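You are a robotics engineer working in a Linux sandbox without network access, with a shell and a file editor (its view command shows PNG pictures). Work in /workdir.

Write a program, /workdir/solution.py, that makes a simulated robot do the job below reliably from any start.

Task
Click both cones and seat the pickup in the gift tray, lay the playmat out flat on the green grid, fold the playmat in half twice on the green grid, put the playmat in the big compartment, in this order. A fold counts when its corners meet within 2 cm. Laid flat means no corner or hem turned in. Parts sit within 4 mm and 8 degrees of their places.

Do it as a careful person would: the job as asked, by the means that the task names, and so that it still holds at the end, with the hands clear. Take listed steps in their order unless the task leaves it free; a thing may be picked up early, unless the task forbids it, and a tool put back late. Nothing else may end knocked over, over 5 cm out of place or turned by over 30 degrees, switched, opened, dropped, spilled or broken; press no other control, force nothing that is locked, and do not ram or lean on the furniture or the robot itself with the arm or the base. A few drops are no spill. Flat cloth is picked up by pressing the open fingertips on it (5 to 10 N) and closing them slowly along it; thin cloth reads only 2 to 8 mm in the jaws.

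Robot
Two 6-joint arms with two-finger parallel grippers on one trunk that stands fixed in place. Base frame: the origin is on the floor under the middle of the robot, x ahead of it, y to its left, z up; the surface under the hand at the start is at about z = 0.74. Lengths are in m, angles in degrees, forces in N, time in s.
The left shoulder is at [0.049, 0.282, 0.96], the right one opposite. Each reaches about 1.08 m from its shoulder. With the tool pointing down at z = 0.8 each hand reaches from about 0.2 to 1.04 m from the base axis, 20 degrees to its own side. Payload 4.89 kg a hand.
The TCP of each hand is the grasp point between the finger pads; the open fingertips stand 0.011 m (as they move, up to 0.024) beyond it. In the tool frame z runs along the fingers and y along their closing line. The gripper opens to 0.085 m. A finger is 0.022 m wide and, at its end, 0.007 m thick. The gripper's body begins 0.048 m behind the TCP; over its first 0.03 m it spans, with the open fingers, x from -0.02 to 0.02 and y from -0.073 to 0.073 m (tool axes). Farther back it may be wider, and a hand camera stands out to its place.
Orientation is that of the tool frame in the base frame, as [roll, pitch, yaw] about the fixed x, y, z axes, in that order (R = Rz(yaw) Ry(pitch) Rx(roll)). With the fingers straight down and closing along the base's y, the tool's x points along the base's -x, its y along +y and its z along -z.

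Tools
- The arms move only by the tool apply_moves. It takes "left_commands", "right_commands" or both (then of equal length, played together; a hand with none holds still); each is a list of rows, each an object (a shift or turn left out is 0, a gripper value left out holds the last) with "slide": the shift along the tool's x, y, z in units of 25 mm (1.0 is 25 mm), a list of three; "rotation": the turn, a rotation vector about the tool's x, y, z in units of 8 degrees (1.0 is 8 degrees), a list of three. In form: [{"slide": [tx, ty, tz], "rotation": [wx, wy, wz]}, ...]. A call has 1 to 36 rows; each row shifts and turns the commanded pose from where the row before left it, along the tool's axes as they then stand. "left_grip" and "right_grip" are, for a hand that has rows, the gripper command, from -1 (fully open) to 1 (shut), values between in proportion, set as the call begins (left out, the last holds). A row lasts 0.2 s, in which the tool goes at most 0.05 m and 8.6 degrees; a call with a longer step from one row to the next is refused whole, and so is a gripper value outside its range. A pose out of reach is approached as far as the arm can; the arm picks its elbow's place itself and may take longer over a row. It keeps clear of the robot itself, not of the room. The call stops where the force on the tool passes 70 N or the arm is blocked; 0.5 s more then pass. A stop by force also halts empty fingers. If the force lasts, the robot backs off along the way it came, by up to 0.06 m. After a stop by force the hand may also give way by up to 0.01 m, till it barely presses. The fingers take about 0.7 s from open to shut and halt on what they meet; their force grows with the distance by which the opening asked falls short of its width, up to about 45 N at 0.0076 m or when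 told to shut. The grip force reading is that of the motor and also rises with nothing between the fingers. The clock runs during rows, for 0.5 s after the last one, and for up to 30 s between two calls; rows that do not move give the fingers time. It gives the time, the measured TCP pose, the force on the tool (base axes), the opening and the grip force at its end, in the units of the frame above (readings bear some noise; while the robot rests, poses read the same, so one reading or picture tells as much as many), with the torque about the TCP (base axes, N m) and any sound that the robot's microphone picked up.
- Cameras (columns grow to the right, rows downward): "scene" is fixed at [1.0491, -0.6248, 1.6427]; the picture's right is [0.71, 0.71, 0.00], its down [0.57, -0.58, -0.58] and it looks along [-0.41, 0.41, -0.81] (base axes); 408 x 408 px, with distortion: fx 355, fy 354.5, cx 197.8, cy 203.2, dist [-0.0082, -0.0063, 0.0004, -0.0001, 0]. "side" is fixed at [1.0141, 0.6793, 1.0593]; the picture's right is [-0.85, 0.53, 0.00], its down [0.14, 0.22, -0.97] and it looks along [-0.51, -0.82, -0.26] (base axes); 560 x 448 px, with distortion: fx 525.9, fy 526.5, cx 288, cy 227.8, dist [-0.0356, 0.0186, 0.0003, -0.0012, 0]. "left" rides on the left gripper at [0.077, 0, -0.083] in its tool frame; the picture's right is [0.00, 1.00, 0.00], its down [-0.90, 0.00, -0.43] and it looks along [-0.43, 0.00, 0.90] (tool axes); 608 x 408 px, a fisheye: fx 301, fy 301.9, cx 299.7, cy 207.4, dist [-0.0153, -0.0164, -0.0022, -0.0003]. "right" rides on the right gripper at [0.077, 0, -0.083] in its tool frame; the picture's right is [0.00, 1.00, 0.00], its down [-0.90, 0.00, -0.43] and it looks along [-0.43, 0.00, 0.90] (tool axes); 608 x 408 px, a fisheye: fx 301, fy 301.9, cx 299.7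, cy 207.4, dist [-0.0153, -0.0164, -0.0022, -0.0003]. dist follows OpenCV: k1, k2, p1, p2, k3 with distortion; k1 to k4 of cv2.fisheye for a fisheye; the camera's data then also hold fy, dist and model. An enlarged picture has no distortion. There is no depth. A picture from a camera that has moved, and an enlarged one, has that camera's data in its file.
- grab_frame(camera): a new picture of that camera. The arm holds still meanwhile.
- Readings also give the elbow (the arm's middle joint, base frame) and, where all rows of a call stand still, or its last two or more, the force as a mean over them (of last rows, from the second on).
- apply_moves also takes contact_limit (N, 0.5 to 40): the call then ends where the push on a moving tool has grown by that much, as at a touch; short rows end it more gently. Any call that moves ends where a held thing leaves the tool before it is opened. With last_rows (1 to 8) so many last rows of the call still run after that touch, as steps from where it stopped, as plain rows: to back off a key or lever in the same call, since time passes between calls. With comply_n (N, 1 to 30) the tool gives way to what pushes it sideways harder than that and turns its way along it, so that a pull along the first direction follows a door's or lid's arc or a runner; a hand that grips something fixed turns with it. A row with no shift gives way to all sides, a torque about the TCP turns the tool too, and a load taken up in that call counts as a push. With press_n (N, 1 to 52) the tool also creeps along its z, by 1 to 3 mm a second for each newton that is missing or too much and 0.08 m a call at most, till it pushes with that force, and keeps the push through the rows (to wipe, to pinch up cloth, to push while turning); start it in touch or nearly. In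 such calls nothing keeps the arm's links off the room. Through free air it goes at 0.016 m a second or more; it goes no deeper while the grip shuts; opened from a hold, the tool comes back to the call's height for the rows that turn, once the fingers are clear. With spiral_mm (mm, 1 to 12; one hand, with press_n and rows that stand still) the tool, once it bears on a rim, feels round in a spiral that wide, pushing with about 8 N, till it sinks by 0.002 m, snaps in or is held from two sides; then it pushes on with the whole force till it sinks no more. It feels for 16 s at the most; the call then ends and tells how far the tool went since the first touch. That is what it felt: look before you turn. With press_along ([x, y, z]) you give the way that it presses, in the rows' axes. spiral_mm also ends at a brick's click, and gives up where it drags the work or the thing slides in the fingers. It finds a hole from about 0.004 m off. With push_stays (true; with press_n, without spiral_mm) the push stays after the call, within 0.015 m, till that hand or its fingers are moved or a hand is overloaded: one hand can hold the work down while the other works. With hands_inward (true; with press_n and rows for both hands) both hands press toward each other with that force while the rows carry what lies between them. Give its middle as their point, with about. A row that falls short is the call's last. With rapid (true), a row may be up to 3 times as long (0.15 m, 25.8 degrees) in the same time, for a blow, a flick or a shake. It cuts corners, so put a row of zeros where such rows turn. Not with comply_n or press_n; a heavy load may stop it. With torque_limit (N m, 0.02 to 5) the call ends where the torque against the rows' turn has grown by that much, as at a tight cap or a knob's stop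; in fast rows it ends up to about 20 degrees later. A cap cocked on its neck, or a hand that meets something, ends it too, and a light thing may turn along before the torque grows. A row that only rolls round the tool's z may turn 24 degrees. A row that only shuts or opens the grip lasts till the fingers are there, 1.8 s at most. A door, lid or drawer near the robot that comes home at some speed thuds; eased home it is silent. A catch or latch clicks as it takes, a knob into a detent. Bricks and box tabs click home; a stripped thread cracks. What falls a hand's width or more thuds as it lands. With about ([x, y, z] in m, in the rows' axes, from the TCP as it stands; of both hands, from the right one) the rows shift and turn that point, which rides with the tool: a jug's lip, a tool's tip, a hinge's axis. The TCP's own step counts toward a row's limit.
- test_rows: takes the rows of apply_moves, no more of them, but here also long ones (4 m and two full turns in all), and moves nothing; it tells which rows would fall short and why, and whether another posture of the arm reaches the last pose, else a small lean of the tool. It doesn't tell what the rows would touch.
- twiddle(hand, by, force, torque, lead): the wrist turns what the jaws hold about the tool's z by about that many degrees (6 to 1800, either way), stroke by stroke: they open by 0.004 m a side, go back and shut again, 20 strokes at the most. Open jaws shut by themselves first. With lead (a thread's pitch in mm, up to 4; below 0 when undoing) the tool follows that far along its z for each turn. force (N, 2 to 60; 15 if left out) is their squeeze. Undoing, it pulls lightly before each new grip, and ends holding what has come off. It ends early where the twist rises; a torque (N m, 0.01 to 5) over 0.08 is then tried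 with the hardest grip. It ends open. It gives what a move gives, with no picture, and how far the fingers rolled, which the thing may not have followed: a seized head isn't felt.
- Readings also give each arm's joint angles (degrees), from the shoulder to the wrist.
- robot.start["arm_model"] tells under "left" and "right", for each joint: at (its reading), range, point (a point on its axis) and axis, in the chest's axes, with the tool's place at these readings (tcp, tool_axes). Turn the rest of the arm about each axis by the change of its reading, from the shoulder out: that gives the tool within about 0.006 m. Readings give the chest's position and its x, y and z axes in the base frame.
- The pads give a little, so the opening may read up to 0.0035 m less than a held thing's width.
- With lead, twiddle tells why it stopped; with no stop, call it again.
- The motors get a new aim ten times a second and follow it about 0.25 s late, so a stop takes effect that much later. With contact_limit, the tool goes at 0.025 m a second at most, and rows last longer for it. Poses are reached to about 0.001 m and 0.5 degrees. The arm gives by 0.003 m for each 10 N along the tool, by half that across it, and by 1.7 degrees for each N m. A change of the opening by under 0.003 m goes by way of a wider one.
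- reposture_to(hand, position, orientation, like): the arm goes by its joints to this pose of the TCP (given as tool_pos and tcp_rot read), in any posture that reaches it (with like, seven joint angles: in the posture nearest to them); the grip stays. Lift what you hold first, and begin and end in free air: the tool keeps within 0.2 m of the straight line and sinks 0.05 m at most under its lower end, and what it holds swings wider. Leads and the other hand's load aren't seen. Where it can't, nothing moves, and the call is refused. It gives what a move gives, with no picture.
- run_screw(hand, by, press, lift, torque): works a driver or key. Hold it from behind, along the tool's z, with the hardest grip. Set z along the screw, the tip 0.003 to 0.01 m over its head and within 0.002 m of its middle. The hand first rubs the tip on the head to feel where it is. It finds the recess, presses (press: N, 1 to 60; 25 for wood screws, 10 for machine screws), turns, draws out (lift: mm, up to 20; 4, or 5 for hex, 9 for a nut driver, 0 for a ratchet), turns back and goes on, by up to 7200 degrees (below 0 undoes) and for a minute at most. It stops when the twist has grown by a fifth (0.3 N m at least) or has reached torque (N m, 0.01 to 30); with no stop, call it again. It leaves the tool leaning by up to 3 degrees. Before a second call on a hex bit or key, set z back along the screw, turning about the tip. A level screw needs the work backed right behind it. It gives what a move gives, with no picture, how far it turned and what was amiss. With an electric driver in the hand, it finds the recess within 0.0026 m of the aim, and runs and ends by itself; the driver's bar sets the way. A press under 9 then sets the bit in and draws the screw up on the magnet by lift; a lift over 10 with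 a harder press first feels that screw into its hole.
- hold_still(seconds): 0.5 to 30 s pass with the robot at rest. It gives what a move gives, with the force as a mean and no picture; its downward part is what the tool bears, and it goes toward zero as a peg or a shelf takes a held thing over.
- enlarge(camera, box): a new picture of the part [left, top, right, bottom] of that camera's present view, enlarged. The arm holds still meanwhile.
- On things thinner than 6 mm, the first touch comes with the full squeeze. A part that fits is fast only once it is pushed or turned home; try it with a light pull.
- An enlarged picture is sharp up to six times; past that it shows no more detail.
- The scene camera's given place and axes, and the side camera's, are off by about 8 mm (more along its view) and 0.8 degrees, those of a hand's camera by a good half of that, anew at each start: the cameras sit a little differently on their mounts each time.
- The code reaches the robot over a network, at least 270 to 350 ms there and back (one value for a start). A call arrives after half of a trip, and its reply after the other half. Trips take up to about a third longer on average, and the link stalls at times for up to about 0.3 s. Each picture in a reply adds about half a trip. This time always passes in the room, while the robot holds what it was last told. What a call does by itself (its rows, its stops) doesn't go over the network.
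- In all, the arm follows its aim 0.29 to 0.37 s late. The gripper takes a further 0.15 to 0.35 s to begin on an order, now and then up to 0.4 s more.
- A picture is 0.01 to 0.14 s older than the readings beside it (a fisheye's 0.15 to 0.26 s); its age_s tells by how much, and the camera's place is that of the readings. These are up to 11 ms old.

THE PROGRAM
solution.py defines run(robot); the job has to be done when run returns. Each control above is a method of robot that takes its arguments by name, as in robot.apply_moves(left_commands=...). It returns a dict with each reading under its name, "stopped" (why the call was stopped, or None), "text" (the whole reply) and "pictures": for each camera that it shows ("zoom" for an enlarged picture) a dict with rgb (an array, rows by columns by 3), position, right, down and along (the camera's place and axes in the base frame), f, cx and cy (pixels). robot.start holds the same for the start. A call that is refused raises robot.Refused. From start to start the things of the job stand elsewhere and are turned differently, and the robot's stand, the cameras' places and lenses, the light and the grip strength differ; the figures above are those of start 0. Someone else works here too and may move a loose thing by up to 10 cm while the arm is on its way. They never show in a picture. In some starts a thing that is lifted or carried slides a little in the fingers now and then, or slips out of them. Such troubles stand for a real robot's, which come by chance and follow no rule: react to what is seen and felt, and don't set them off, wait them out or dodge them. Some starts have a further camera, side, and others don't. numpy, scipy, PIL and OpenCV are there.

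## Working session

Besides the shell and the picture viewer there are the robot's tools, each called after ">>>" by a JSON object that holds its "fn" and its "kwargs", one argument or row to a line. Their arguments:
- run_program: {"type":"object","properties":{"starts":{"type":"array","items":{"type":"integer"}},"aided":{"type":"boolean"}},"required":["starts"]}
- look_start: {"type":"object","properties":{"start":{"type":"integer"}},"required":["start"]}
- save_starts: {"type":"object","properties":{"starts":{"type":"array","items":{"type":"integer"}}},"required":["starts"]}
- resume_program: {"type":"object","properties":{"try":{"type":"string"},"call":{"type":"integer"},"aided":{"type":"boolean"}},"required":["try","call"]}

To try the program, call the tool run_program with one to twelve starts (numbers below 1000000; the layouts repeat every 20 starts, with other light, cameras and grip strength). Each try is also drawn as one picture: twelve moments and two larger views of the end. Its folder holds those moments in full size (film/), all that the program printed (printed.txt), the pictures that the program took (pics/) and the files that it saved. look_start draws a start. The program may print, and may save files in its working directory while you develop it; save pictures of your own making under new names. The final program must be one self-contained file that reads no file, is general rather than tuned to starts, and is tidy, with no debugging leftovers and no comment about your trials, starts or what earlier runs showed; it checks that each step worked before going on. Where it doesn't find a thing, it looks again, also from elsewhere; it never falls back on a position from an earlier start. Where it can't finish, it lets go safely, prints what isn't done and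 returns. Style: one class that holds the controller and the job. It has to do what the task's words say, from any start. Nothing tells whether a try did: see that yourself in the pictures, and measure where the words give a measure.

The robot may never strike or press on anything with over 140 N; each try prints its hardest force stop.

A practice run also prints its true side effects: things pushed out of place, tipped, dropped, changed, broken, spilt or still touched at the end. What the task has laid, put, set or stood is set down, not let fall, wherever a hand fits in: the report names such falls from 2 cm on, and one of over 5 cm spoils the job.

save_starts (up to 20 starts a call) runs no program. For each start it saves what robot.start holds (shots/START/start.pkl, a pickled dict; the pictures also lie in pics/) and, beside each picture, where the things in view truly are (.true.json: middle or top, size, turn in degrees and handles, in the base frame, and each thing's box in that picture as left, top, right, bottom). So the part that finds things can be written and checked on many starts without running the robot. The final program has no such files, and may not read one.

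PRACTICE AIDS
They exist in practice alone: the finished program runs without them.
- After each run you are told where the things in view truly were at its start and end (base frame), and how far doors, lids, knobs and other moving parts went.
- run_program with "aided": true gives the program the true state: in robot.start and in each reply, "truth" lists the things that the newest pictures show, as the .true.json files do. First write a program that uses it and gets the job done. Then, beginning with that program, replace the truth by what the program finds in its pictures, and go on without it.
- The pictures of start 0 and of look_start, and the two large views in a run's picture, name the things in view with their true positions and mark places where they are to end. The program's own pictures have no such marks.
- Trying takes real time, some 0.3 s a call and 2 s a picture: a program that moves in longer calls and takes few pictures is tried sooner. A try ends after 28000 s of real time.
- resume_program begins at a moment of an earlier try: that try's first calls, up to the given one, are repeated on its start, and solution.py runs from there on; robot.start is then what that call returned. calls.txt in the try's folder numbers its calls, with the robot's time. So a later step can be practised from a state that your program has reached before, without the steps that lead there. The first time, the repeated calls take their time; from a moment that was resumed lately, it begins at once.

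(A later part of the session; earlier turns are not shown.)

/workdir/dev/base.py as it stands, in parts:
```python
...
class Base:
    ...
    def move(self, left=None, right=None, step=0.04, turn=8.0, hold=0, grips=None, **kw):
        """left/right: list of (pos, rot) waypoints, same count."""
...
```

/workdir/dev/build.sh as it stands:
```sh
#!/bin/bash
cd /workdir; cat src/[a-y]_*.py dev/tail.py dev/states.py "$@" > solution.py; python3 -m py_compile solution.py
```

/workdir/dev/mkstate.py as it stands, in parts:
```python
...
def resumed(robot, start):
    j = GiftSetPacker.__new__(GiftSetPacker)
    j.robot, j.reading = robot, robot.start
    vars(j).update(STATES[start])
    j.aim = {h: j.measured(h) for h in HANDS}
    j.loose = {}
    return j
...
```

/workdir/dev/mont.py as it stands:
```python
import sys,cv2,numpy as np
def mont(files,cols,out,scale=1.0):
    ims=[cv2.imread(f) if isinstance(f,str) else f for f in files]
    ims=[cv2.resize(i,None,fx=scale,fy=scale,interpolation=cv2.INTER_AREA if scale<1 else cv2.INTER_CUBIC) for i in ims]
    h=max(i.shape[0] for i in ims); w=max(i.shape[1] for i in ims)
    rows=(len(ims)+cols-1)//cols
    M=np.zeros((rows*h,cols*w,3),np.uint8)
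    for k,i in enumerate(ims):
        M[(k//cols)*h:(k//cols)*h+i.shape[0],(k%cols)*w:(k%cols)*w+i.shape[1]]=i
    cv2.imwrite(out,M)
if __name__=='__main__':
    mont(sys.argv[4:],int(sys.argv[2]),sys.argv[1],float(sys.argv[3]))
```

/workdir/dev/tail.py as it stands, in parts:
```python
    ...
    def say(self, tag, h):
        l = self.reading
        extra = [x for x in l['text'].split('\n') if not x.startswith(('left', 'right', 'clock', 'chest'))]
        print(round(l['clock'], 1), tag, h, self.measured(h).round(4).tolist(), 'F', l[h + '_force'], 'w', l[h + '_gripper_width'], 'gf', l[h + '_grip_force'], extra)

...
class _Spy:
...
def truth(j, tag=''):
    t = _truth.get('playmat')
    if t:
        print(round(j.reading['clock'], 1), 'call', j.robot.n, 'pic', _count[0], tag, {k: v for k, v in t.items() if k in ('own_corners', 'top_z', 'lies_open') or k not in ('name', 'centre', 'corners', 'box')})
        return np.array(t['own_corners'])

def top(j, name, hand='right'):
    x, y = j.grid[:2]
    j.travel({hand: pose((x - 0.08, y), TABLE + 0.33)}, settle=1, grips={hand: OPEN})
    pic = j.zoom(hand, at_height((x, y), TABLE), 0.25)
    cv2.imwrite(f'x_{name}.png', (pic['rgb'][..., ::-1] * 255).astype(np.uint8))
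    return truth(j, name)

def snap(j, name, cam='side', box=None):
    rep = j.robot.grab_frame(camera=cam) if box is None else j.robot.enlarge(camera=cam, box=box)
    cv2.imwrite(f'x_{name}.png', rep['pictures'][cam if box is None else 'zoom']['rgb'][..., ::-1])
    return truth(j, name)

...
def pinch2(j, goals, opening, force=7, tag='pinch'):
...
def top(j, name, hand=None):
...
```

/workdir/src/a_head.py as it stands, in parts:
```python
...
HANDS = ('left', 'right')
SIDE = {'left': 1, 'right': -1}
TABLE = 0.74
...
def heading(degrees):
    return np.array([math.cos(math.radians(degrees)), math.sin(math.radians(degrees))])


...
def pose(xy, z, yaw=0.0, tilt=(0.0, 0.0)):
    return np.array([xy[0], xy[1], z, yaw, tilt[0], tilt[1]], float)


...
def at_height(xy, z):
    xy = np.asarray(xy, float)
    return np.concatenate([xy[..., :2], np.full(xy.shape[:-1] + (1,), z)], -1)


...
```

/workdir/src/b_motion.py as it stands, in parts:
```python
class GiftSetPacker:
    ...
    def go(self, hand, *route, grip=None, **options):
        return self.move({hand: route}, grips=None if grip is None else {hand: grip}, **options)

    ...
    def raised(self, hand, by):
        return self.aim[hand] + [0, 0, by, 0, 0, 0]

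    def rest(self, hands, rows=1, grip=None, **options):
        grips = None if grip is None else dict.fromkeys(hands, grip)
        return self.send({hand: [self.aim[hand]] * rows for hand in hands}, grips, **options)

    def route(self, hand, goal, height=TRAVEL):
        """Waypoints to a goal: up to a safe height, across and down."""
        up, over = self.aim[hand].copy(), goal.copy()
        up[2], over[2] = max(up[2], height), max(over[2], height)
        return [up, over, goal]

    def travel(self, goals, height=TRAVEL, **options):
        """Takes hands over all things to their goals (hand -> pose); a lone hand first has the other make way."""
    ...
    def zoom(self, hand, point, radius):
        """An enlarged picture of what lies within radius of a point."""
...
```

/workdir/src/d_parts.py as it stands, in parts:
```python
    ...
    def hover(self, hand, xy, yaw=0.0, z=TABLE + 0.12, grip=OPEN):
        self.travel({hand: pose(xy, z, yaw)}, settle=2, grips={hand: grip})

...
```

View /workdir/runs/020_start0/x_a6.png

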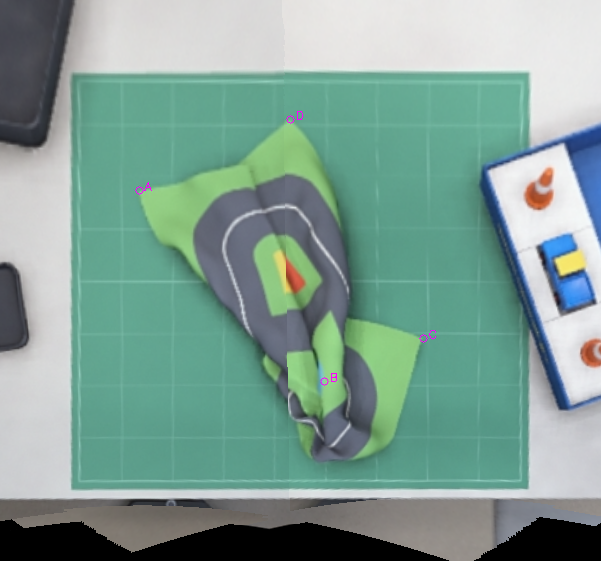

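```bash
cd /workdir && cat > dev/e16.py <<'E'
def run(robot):
    j = resumed(_Spy(robot), 0)
    x, y = j.grid[:2]
    A = np.array([0.69, 0.071]); D = np.array([0.76, -0.079])
    pinch2(j, {'left': (*(A + 0.019 * heading(-120)), -30), 'right': (*(D + 0.019 * heading(172)), 82)}, 0.04)
    for h in HANDS: snap(j, 'c0' + h, h, [200, 150, 400, 350])
    def both(px, half, z, **kw):
        return {h: [pose((a, y + SIDE[h] * half), b, -45 * SIDE[h]) for a, b in zip(px, z)] for h in HANDS}
    j.move(both([x + 0.03, x - 0.15], 0.105, [TABLE + 0.25, TABLE + 0.40]), speed=0.2, settle=2)
    for h in HANDS: j.say('up', h)
    j.move(both([x - 0.15], 0.2, [TABLE + 0.40]), contact_limit=3)
    for h in HANDS: j.say('stretch', h)
    snap(j, 'c1', 'side')
    half = (j.aim['left'][1] - j.aim['right'][1]) / 2 - 0.002
    j.move(both([x - 0.26, x - 0.26, x - 0.12, x + 0.05, x + 0.16], half, [TABLE + 0.40, TABLE + 0.33, TABLE + 0.23, TABLE + 0.1, TABLE + 0.03]), speed=0.15)
    snap(j, 'c2', 'side')
    j.rest(HANDS, grip=0.04)
    j.move({h: [j.raised(h, 0.08)] for h in HANDS})
    top(j, 'c3', 'left')
E
dev/build.sh dev/e16.py; tail -1 runs/020_start0/calls.txt
```

```text
97 187.2 s grab_frame
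```

>>> {"fn": "resume_program", "kwargs": {
  "try": "020_start0",
  "call": 97,
  "aided": true
}}

```text
start 0: the program ran to its end; ended at 218 s after 15 calls; force stops 0; side effects: none; picture: runs/021_start0/film.png
truly, at the start (base frame, m): gift tray middle [0.636, -0.456, 0.76], turned -161.0 degrees; mini pickup middle [0.458, 0.245, 0.753], turned -110.0 degrees; traffic cone middle [0.635, -0.048, 0.76], turned 138.0 degrees; traffic cone middle [0.498, 0.142, 0.76], turned -6.0 degrees; playmat middle [0.842, 0.239, 0.76], its own corners [[0.79, 0.345, 0.745], [0.774, 0.167, 0.746], [0.895, 0.133, 0.778], [0.919, 0.321, 0.745]], 29% lying open; green grid top [0.6, -0.09, 0.74], turned 90.0 degrees; big compartment top [0.648, -0.492, 0.744], turned -161.0 degrees; toy tray middle [0.559, 0.29, 0.746], turned -81.0 degrees; mat tray middle [0.841, 0.243, 0.757], turned -101.0 degrees; red plug middle [0.545, 0.483, 0.746], turned 0.0 degrees; green plug middle [0.595, 0.508, 0.746], turned 0.0 degrees; yellow plug middle [0.445, 0.478, 0.746], turned 0.0 degrees; supply switch middle [0.74, 0.57, 0.815], turned to -12.0 degrees (shut -12.0, open 12.0); black plug middle [0.495, 0.525, 0.746], turned 0.0 degrees
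truly, at the end (base frame, m): gift tray middle [0.635, -0.456, 0.76], turned -160.0 degrees; mini pickup middle [0.599, -0.348, 0.775], turned -161.0 degrees; traffic cone middle [0.523, -0.375, 0.79], turned 138.0 degrees; traffic cone middle [0.67, -0.322, 0.79], turned -8.0 degrees; playmat middle [0.609, -0.094, 0.742], its own corners [[0.783, 0.058, 0.741], [0.448, 0.043, 0.75], [0.432, -0.24, 0.744], [0.782, -0.223, 0.741]], 97% lying open; green grid top [0.6, -0.09, 0.74], turned 90.0 degrees; big compartment top [0.648, -0.492, 0.744], turned -160.0 degrees; toy tray middle [0.559, 0.29, 0.746], turned -81.0 degrees
truly, parts that move: supply switch turns from -12 (shut) to 12 (open) degrees: -12 at the start, -12 to -12 on the way, -12 at the end
193.9 pinch pressed left [0.6836, 0.0553, 0.7633, -30.0005, -0.3598, -0.0232] F [-1.4, 0.1, 8.3] w 0.0404 gf 1.6 []
193.9 pinch pressed right [0.7441, -0.0753, 0.7634, 82.1998, -0.0719, 0.2117] F [-1.5, -1.5, 12.6] w 0.0413 gf 2.4 []
195.7 pinch shut left [0.6837, 0.055, 0.7654, -30.0002, -0.1866, -0.1232] F [-0.3, -1.1, 8.6] w 0.0018 gf 44.8 []
195.7 pinch shut right [0.7443, -0.0747, 0.7654, 82.1997, 0.2837, -0.1398] F [-1.9, 1.3, 7.9] w 0.0018 gf 43.9 []
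195.7 call 4 pic 0 c0left {'top_z': 0.779, 'own_corners': [[0.682, 0.056, 0.742], [0.512, -0.104, 0.741], [0.55, -0.212, 0.741], [0.745, -0.076, 0.741]], 'lies_open': 0.46}
195.7 call 5 pic 0 c0right {'top_z': 0.779, 'own_corners': [[0.682, 0.056, 0.742], [0.512, -0.104, 0.741], [0.55, -0.212, 0.741], [0.745, -0.076, 0.741]], 'lies_open': 0.46}
200.7 up left [0.4493, 0.0136, 1.135, -44.6999, -0.0007, 0.1414] F [0.5, 0.2, 0.5] w 0.0018 gf 45.3 []
200.7 up right [0.4482, -0.1965, 1.1327, 44.9, -0.0706, 0.0708] F [0.4, 0.4, -0.5] w 0.0018 gf 43.8 []
202.9 stretch left [0.4497, 0.0387, 1.1385, -44.8003, -0.2833, 0.1404] F [-0.7, -2.4, -0.6] w 0.0018 gf 44.3 ["stopped in row 1 (left hand): the force on the tool changed by as much as was asked; the commanded pose now lies on the row's line, as far along as the tool got"]
202.9 stretch right [0.4496, -0.2176, 1.137, 45.0, 0.0707, 0.0707] F [-1.1, 3.7, 0.1] w 0.0022 gf 43.8 ["stopped in row 1 (left hand): the force on the tool changed by as much as was asked; the commanded pose now lies on the row's line, as far along as the tool got"]
202.9 call 8 pic 0 c1 {'top_z': 1.124, 'own_corners': [[0.449, 0.04, 1.115], [0.439, 0.009, 0.786], [0.424, -0.265, 0.799], [0.45, -0.223, 1.107]], 'lies_open': 0.13}
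209.7 call 10 pic 0 c2 {'top_z': 0.76, 'own_corners': [[0.76, 0.04, 0.749], [0.445, 0.042, 0.75], [0.428, -0.241, 0.744], [0.76, -0.221, 0.741]], 'lies_open': 0.98}
216.3 call 15 pic 2 c3 {'top_z': 0.753, 'own_corners': [[0.783, 0.058, 0.741], [0.448, 0.043, 0.75], [0.432, -0.24, 0.744], [0.782, -0.223, 0.741]], 'lies_open': 0.97}
```

```bash
cd /workdir; python3 dev/mont.py /tmp/m.png 3 1 runs/021_start0/x_c*.png
```

```text
(no output)
```

View /tmp/m.png

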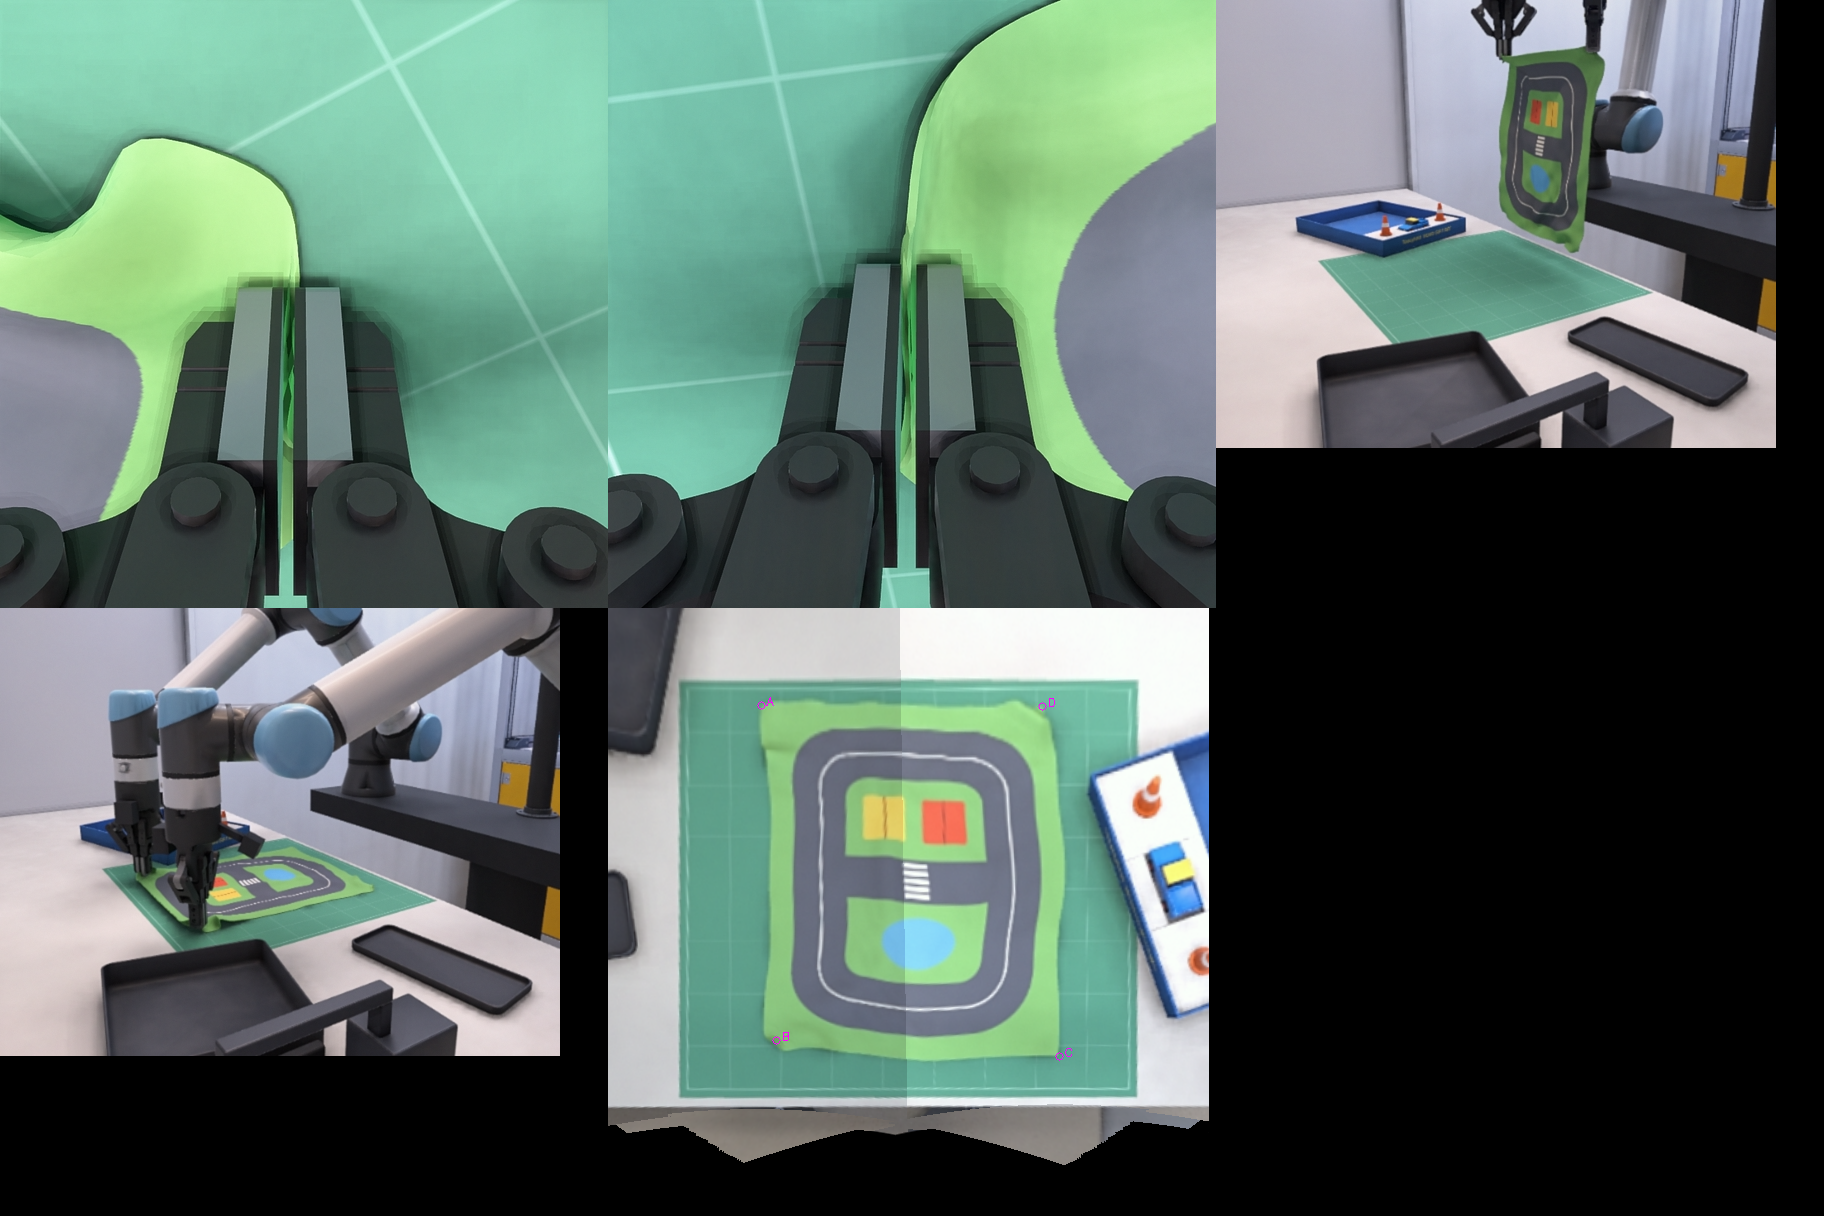

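```bash
cd /workdir && cat >> dev/tail.py <<'E'

def corner_shots(j, corners, tag, z=0.12):
    x, y = j.grid[:2]
    for k, c in enumerate(corners):
        h = 'left' if c[1] > y else 'right'
        j.hover(h, c[:2], 0, TABLE + z)
        pic = j.zoom(h, at_height(c, TABLE), 0.05)
        cv2.imwrite(f'x_{tag}{k}.png', (pic['rgb'][..., ::-1] * 255).astype(np.uint8))
E
cat > dev/e17.py <<'E'
def run(robot):
    j = resumed(_Spy(robot), 0)
    corner_shots(j, np.array([[0.783, 0.058, 0.741], [0.448, 0.043, 0.75], [0.432, -0.24, 0.744], [0.782, -0.223, 0.741]]), 'k')
    snap(j, 'k4', 'side', [330, 240, 420, 330])
    snap(j, 'k5', 'side', [110, 220, 260, 370])
E
dev/build.sh dev/e17.py; tail -1 runs/021_start0/calls.txt
```

```text
112 217.2 s grab_frame
```

>>> {"fn": "resume_program", "kwargs": {
  "try": "021_start0",
  "call": 112,
  "aided": true
}}

```text
start 0: the program ran to its end; ended at 240 s after 12 calls; force stops 0; side effects: none; picture: runs/022_start0/film.png
truly, at the start (base frame, m): gift tray middle [0.636, -0.456, 0.76], turned -161.0 degrees; mini pickup middle [0.458, 0.245, 0.753], turned -110.0 degrees; traffic cone middle [0.635, -0.048, 0.76], turned 138.0 degrees; traffic cone middle [0.498, 0.142, 0.76], turned -6.0 degrees; playmat middle [0.842, 0.239, 0.76], its own corners [[0.79, 0.345, 0.745], [0.774, 0.167, 0.746], [0.895, 0.133, 0.778], [0.919, 0.321, 0.745]], 29% lying open; green grid top [0.6, -0.09, 0.74], turned 90.0 degrees; big compartment top [0.648, -0.492, 0.744], turned -161.0 degrees; toy tray middle [0.559, 0.29, 0.746], turned -81.0 degrees; mat tray middle [0.841, 0.243, 0.757], turned -101.0 degrees; red plug middle [0.545, 0.483, 0.746], turned 0.0 degrees; green plug middle [0.595,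 0.508, 0.746], turned 0.0 degrees; yellow plug middle [0.445, 0.478, 0.746], turned 0.0 degrees; supply switch middle [0.74, 0.57, 0.815], turned to -12.0 degrees (shut -12.0, open 12.0); black plug middle [0.495, 0.525, 0.746], turned 0.0 degrees
truly, at the end (base frame, m): gift tray middle [0.635, -0.456, 0.76], turned -160.0 degrees; mini pickup middle [0.599, -0.348, 0.775], turned -161.0 degrees; traffic cone middle [0.523, -0.375, 0.79], turned 138.0 degrees; traffic cone middle [0.67, -0.322, 0.79], turned -8.0 degrees; playmat middle [0.609, -0.094, 0.742], its own corners [[0.783, 0.058, 0.741], [0.448, 0.043, 0.75], [0.432, -0.24, 0.744], [0.782, -0.223, 0.741]], 97% lying open; green grid top [0.6, -0.09, 0.74], turned 90.0 degrees; big compartment top [0.648, -0.492, 0.744], turned -160.0 degrees; yellow plug middle [0.445, 0.478, 0.746], turned 0.0 degrees; black plug middle [0.495, 0.525, 0.746], turned 0.0 degrees; red plug middle [0.545, 0.483, 0.746], turned 0.0 degrees; green plug middle [0.595, 0.508, 0.746], turned 0.0 degrees; toy tray middle [0.559, 0.29, 0.746], turned -81.0 degrees; supply switch middle [0.74, 0.57, 0.815], turned to -12.0 degrees (shut -12.0, open 12.0)
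truly, parts that move: supply switch turns from -12 (shut) to 12 (open) degrees: -12 at the start, -12 to -12 on the way, -12 at the end
238.4 call 11 pic 4 k4 {'top_z': 0.753, 'own_corners': [[0.783, 0.058, 0.741], [0.448, 0.043, 0.75], [0.432, -0.24, 0.744], [0.782, -0.223, 0.741]], 'lies_open': 0.97}
238.4 call 12 pic 4 k5 {'top_z': 0.753, 'own_corners': [[0.783, 0.058, 0.741], [0.448, 0.043, 0.75], [0.432, -0.24, 0.744], [0.782, -0.223, 0.741]], 'lies_open': 0.97}
```

```bash
cd /workdir; python3 dev/mont.py /tmp/m.png 3 1 runs/022_start0/x_k*.png
```

```text
(no output)
```

View /tmp/m.png

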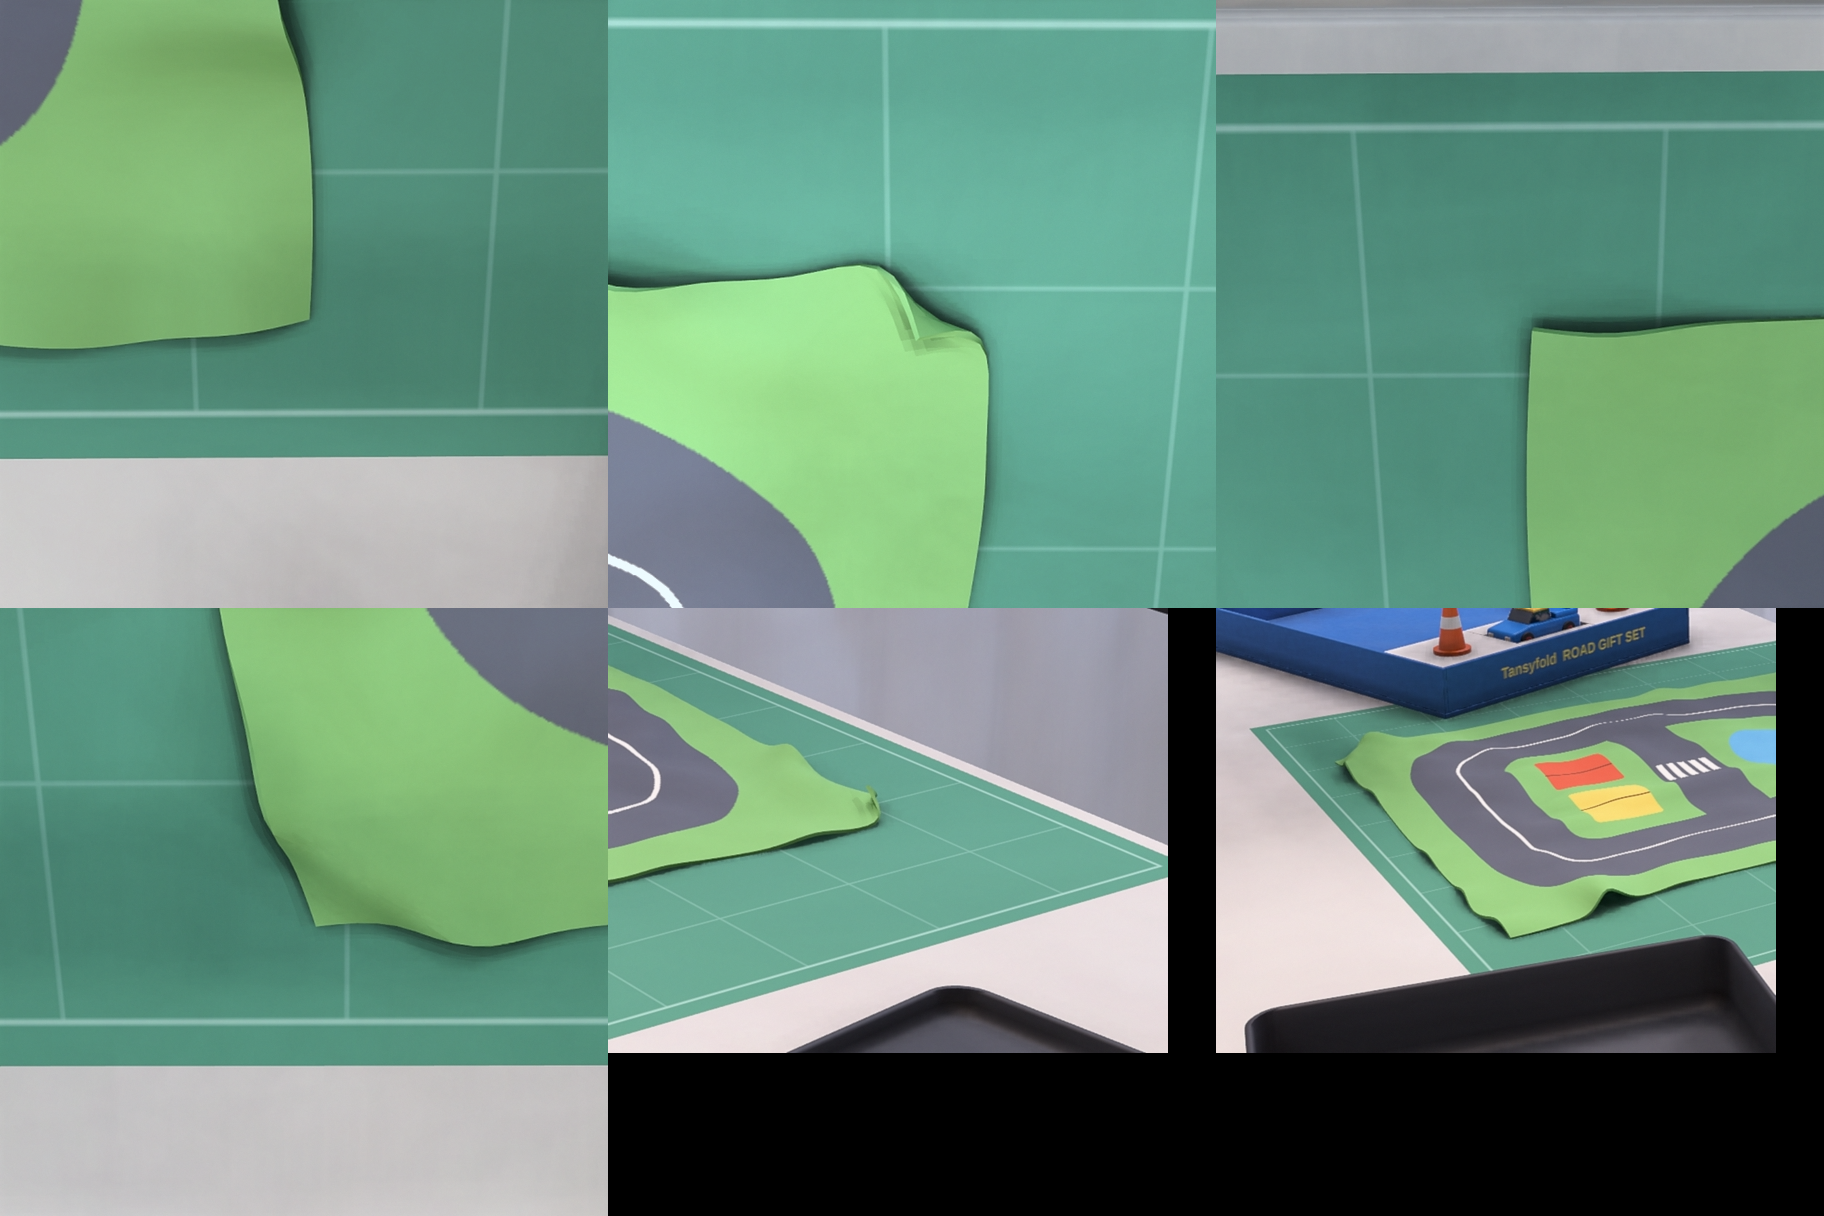

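```bash
cd /workdir && cat > dev/e18.py <<'E'
def run(robot):
    j = resumed(_Spy(robot), 0)
    B = np.array([0.441, 0.05]); u = heading(135)
    def shot(n):
        j.go('left', pose(B, TABLE + 0.1, 45), settle=1, grip=0.06)
        pic = j.zoom('left', at_height(B, TABLE), 0.04)
        cv2.imwrite(f'x_k{n}.png', (pic['rgb'][..., ::-1] * 255).astype(np.uint8)); truth(j, n)
    j.travel({'left': pose(B - 0.035 * u, TABLE + 0.0295, 45)}, grips={'left': 0.004}, settle=1)
    j.go('left', pose(B + 0.02 * u, TABLE + 0.0285, 45), speed=0.04)
    snap(j, 'k0', 'side', [330, 240, 420, 330])
    shot(1)
    j.move({'left': [pose(B - 0.035 * u, TABLE + 0.05, 45), pose(B - 0.035 * u, TABLE + 0.027, 45)], 'right': j.route('right', pose(B - 0.16 * u, TABLE + 0.027, 45))[1:]}, grips={'left': 0.004, 'right': 0.004}, settle=1)
    j.rest(['right'], 3, press_n=12, push_stays=True)
    j.rest(['left'], 3, press_n=3)
    j.go('left', j.aim['left'] + [*(0.04 * u), 0, 0, 0, 0], speed=0.03, press_n=3)
    snap(j, 'k2', 'side', [330, 240, 420, 330])
    j.go('left', j.aim['left'] + [*(0.02 * u), 0, 0, 0, 0], speed=0.03, press_n=3)
    shot(3)
E
dev/build.sh dev/e18.py
```

```text
(no output)
```

>>> {"fn": "resume_program", "kwargs": {
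  "try": "021_start0",
  "call": 112,
  "aided": true
}}

```text
start 0: the program ran to its end; ended at 245 s after 14 calls; force stops 0; side effects: play mat is still touched; picture: runs/023_start0/film.png
truly, at the start (base frame, m): gift tray middle [0.636, -0.456, 0.76], turned -161.0 degrees; mini pickup middle [0.458, 0.245, 0.753], turned -110.0 degrees; traffic cone middle [0.635, -0.048, 0.76], turned 138.0 degrees; traffic cone middle [0.498, 0.142, 0.76], turned -6.0 degrees; playmat middle [0.842, 0.239, 0.76], its own corners [[0.79, 0.345, 0.745], [0.774, 0.167, 0.746], [0.895, 0.133, 0.778], [0.919, 0.321, 0.745]], 29% lying open; green grid top [0.6, -0.09, 0.74], turned 90.0 degrees; big compartment top [0.648, -0.492, 0.744], turned -161.0 degrees; toy tray middle [0.559, 0.29, 0.746], turned -81.0 degrees; mat tray middle [0.841, 0.243, 0.757], turned -101.0 degrees; red plug middle [0.545, 0.483, 0.746], turned 0.0 degrees; green plug middle [0.595, 0.508, 0.746], turned 0.0 degrees; yellow plug middle [0.445, 0.478, 0.746], turned 0.0 degrees; supply switch middle [0.74, 0.57, 0.815], turned to -12.0 degrees (shut -12.0, open 12.0); black plug middle [0.495, 0.525, 0.746], turned 0.0 degrees
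truly, at the end (base frame, m): gift tray middle [0.635, -0.456, 0.76], turned -160.0 degrees; mini pickup middle [0.599, -0.348, 0.775], turned -161.0 degrees; traffic cone middle [0.523, -0.375, 0.79], turned 138.0 degrees; traffic cone middle [0.67, -0.322, 0.79], turned -8.0 degrees; playmat middle [0.596, -0.081, 0.743], its own corners [[0.755, 0.076, 0.741], [0.472, 0.06, 0.749], [0.414, -0.211, 0.744], [0.767, -0.211, 0.741]], 90% lying open; green grid top [0.6, -0.09, 0.74], turned 90.0 degrees; big compartment top [0.648, -0.492, 0.744], turned -160.0 degrees; toy tray middle [0.559, 0.29, 0.746], turned -81.0 degrees; mat tray middle [0.84, 0.24, 0.757], turned -101.0 degrees; yellow plug middle [0.445, 0.478, 0.746], turned 0.0 degrees
truly, parts that move: supply switch turns from -12 (shut) to 12 (open) degrees: -12 at the start, -12 to -12 on the way, -12 at the end
226.5 call 4 pic 0 k0 {'top_z': 0.753, 'own_corners': [[0.783, 0.058, 0.741], [0.441, 0.048, 0.75], [0.432, -0.24, 0.744], [0.782, -0.223, 0.741]], 'lies_open': 0.97}
229.2 call 6 pic 1 1 {'top_z': 0.753, 'own_corners': [[0.783, 0.058, 0.741], [0.441, 0.048, 0.75], [0.432, -0.24, 0.744], [0.782, -0.223, 0.741]], 'lies_open': 0.97}
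239.2 call 11 pic 1 k2 {'top_z': 0.757, 'own_corners': [[0.773, 0.066, 0.741], [0.429, 0.06, 0.757], [0.422, -0.225, 0.743], [0.777, -0.219, 0.741]], 'lies_open': 0.97}
243.9 call 14 pic 2 3 {'top_z': 0.766, 'own_corners': [[0.755, 0.076, 0.741], [0.472, 0.06, 0.749], [0.414, -0.211, 0.744], [0.767, -0.211, 0.741]], 'lies_open': 0.9}
```

```bash
cd /workdir; python3 dev/mont.py /tmp/m.png 4 0.8 runs/023_start0/x_k*.png
```

```text
(no output)
```

View /tmp/m.png

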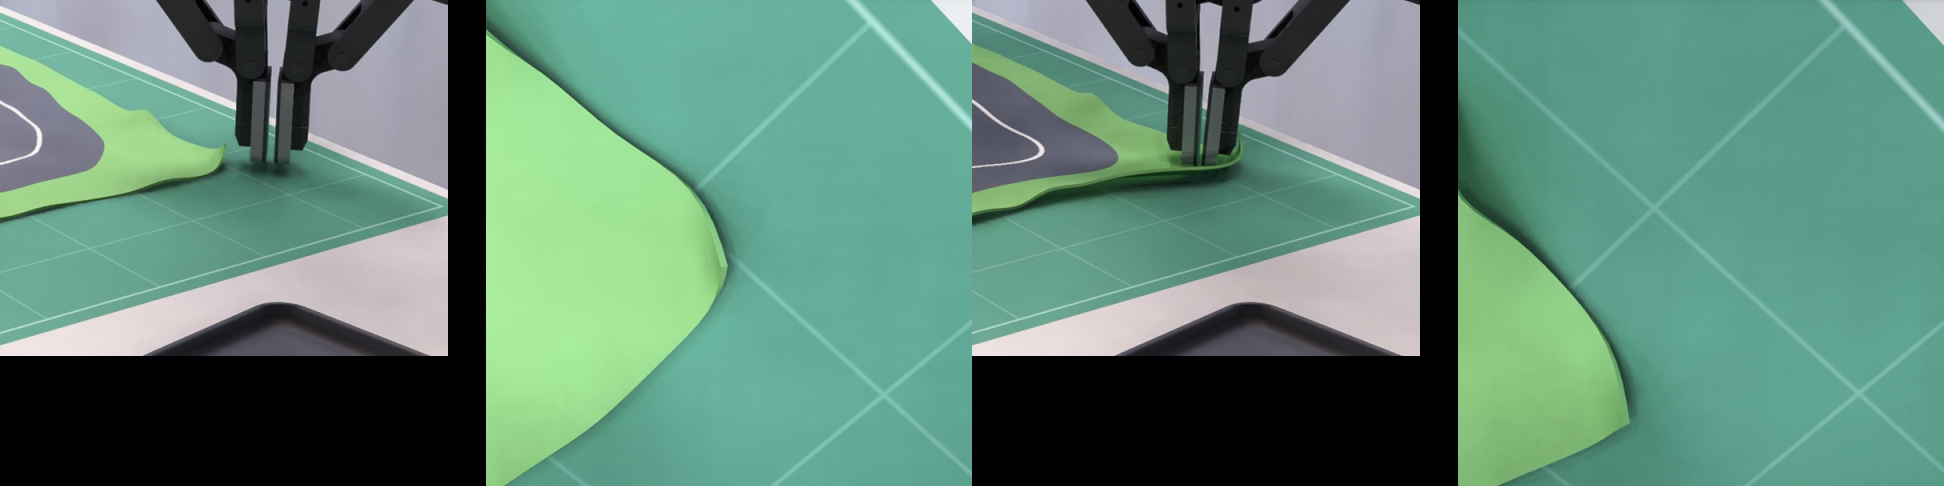

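```bash
cd /workdir
cat > dev/e19.py <<'E'
def run(robot):
    j = resumed(_Spy(robot), 0)
    x, y = j.grid[:2]
    A = np.array([0.783, 0.058]); D = np.array([0.785, -0.228])
    pinch2(j, {'left': (*(A + 0.019 * heading(-135)), -45), 'right': (*(D + [-0.016, 0.008]), 90)}, 0.04)
    L = j.aim['left'].copy(); R = j.aim['right'].copy()
    Le = pose((0.441 + 0.024, 0.052 - 0.024), TABLE + 0.033, -135); Re = pose((0.432 + 0.033, -0.24 + 0.014), TABLE + 0.033, 90)
    def arc(a, b):
        out = []
        for t in np.linspace(0, 1, 9)[1:]:
            p = a + (b - a) * (1 - math.cos(math.pi * t)) / 2
            p[2] += 0.125 * math.sin(math.pi * t)
            out.append(p)
        return out
    l, r = arc(L, Le), arc(R, Re)
    j.move({'left': l[:4], 'right': r[:4]}, speed=0.12)
    snap(j, 'f0', 'side', [100, 100, 400, 400])
    j.move({'left': l[4:], 'right': r[4:]}, speed=0.12)
    snap(j, 'f1', 'side', [250, 190, 400, 340])
    j.rest(HANDS, grip=0.05)
    snap(j, 'f2', 'side', [250, 190, 400, 340])
    j.move({h: [j.raised(h, 0.08)] for h in HANDS})
    snap(j, 'f3', 'side', [250, 190, 400, 340])
    top(j, 'f4')
E
dev/build.sh dev/e19.py
```

```text
(no output)
```

>>> {"fn": "resume_program", "kwargs": {
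  "try": "021_start0",
  "call": 112,
  "aided": true
}}

```text
start 0: the program ran to its end; ended at 248 s after 14 calls; force stops 0; side effects: none; picture: runs/024_start0/film.png
truly, at the start (base frame, m): gift tray middle [0.636, -0.456, 0.76], turned -161.0 degrees; mini pickup middle [0.458, 0.245, 0.753], turned -110.0 degrees; traffic cone middle [0.635, -0.048, 0.76], turned 138.0 degrees; traffic cone middle [0.498, 0.142, 0.76], turned -6.0 degrees; playmat middle [0.842, 0.239, 0.76], its own corners [[0.79, 0.345, 0.745], [0.774, 0.167, 0.746], [0.895, 0.133, 0.778], [0.919, 0.321, 0.745]], 29% lying open; green grid top [0.6, -0.09, 0.74], turned 90.0 degrees; big compartment top [0.648, -0.492, 0.744], turned -161.0 degrees; toy tray middle [0.559, 0.29, 0.746], turned -81.0 degrees; mat tray middle [0.841, 0.243, 0.757], turned -101.0 degrees; red plug middle [0.545, 0.483, 0.746], turned 0.0 degrees; green plug middle [0.595, 0.508, 0.746], turned 0.0 degrees; yellow plug middle [0.445, 0.478, 0.746], turned 0.0 degrees; supply switch middle [0.74, 0.57, 0.815], turned to -12.0 degrees (shut -12.0, open 12.0); black plug middle [0.495, 0.525, 0.746], turned 0.0 degrees
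truly, at the end (base frame, m): gift tray middle [0.635, -0.456, 0.76], turned -160.0 degrees; mini pickup middle [0.599, -0.348, 0.775], turned -161.0 degrees; traffic cone middle [0.523, -0.375, 0.79], turned 138.0 degrees; traffic cone middle [0.67, -0.322, 0.79], turned -8.0 degrees; playmat middle [0.522, -0.109, 0.743], its own corners [[0.492, 0.031, 0.745], [0.449, 0.021, 0.747], [0.457, -0.264, 0.741], [0.474, -0.225, 0.744]], 47% lying open; green grid top [0.6, -0.09, 0.74], turned 90.0 degrees; big compartment top [0.648, -0.492, 0.744], turned -160.0 degrees; toy tray middle [0.559, 0.29, 0.746], turned -81.0 degrees
truly, parts that move: supply switch turns from -12 (shut) to 12 (open) degrees: -12 at the start, -12 to -12 on the way, -12 at the end
224.1 pinch pressed left [0.7709, 0.038, 0.7635, -45.4, -0.0, 0.0] F [-1.1, 1.8, 9.7] w 0.0406 gf 0.4 []
224.1 pinch pressed right [0.7704, -0.2175, 0.7638, 89.7999, -0.0997, 0.1003] F [-1.4, -0.8, 10.5] w 0.0404 gf 2.5 []
230.1 pinch shut left [0.7708, 0.0372, 0.7655, -45.4005, -0.354, -0.0682] F [0.3, -2.1, 6.3] w 0.0024 gf 7.4 []
230.1 pinch shut right [0.7703, -0.2171, 0.7655, 89.7002, -0.101, -0.1995] F [-1.6, 0.9, 7.6] w 0.0022 gf 44.7 []
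233.4 call 5 pic 0 f0 {'top_z': 0.879, 'own_corners': [[0.633, 0.027, 0.865], [0.455, 0.02, 0.75], [0.461, -0.263, 0.744], [0.623, -0.219, 0.858]], 'lies_open': 0.59}
237.3 call 7 pic 0 f1 {'top_z': 0.765, 'own_corners': [[0.468, 0.015, 0.747], [0.446, 0.02, 0.741], [0.458, -0.264, 0.741], [0.473, -0.223, 0.744]], 'lies_open': 0.47}
239.8 call 9 pic 0 f2 {'top_z': 0.768, 'own_corners': [[0.492, 0.028, 0.752], [0.449, 0.021, 0.747], [0.457, -0.264, 0.741], [0.474, -0.225, 0.744]], 'lies_open': 0.47}
241.7 call 11 pic 0 f3 {'top_z': 0.761, 'own_corners': [[0.492, 0.031, 0.745], [0.449, 0.021, 0.747], [0.457, -0.264, 0.741], [0.474, -0.225, 0.744]], 'lies_open': 0.47}
247.2 call 14 pic 2 f4 {'top_z': 0.761, 'own_corners': [[0.492, 0.031, 0.745], [0.449, 0.021, 0.747], [0.457, -0.264, 0.741], [0.474, -0.225, 0.744]], 'lies_open': 0.47}
```

```bash
cd /workdir; python3 dev/mont.py /tmp/m.png 3 1 runs/024_start0/x_f*.png
```

```text
(no output)
```

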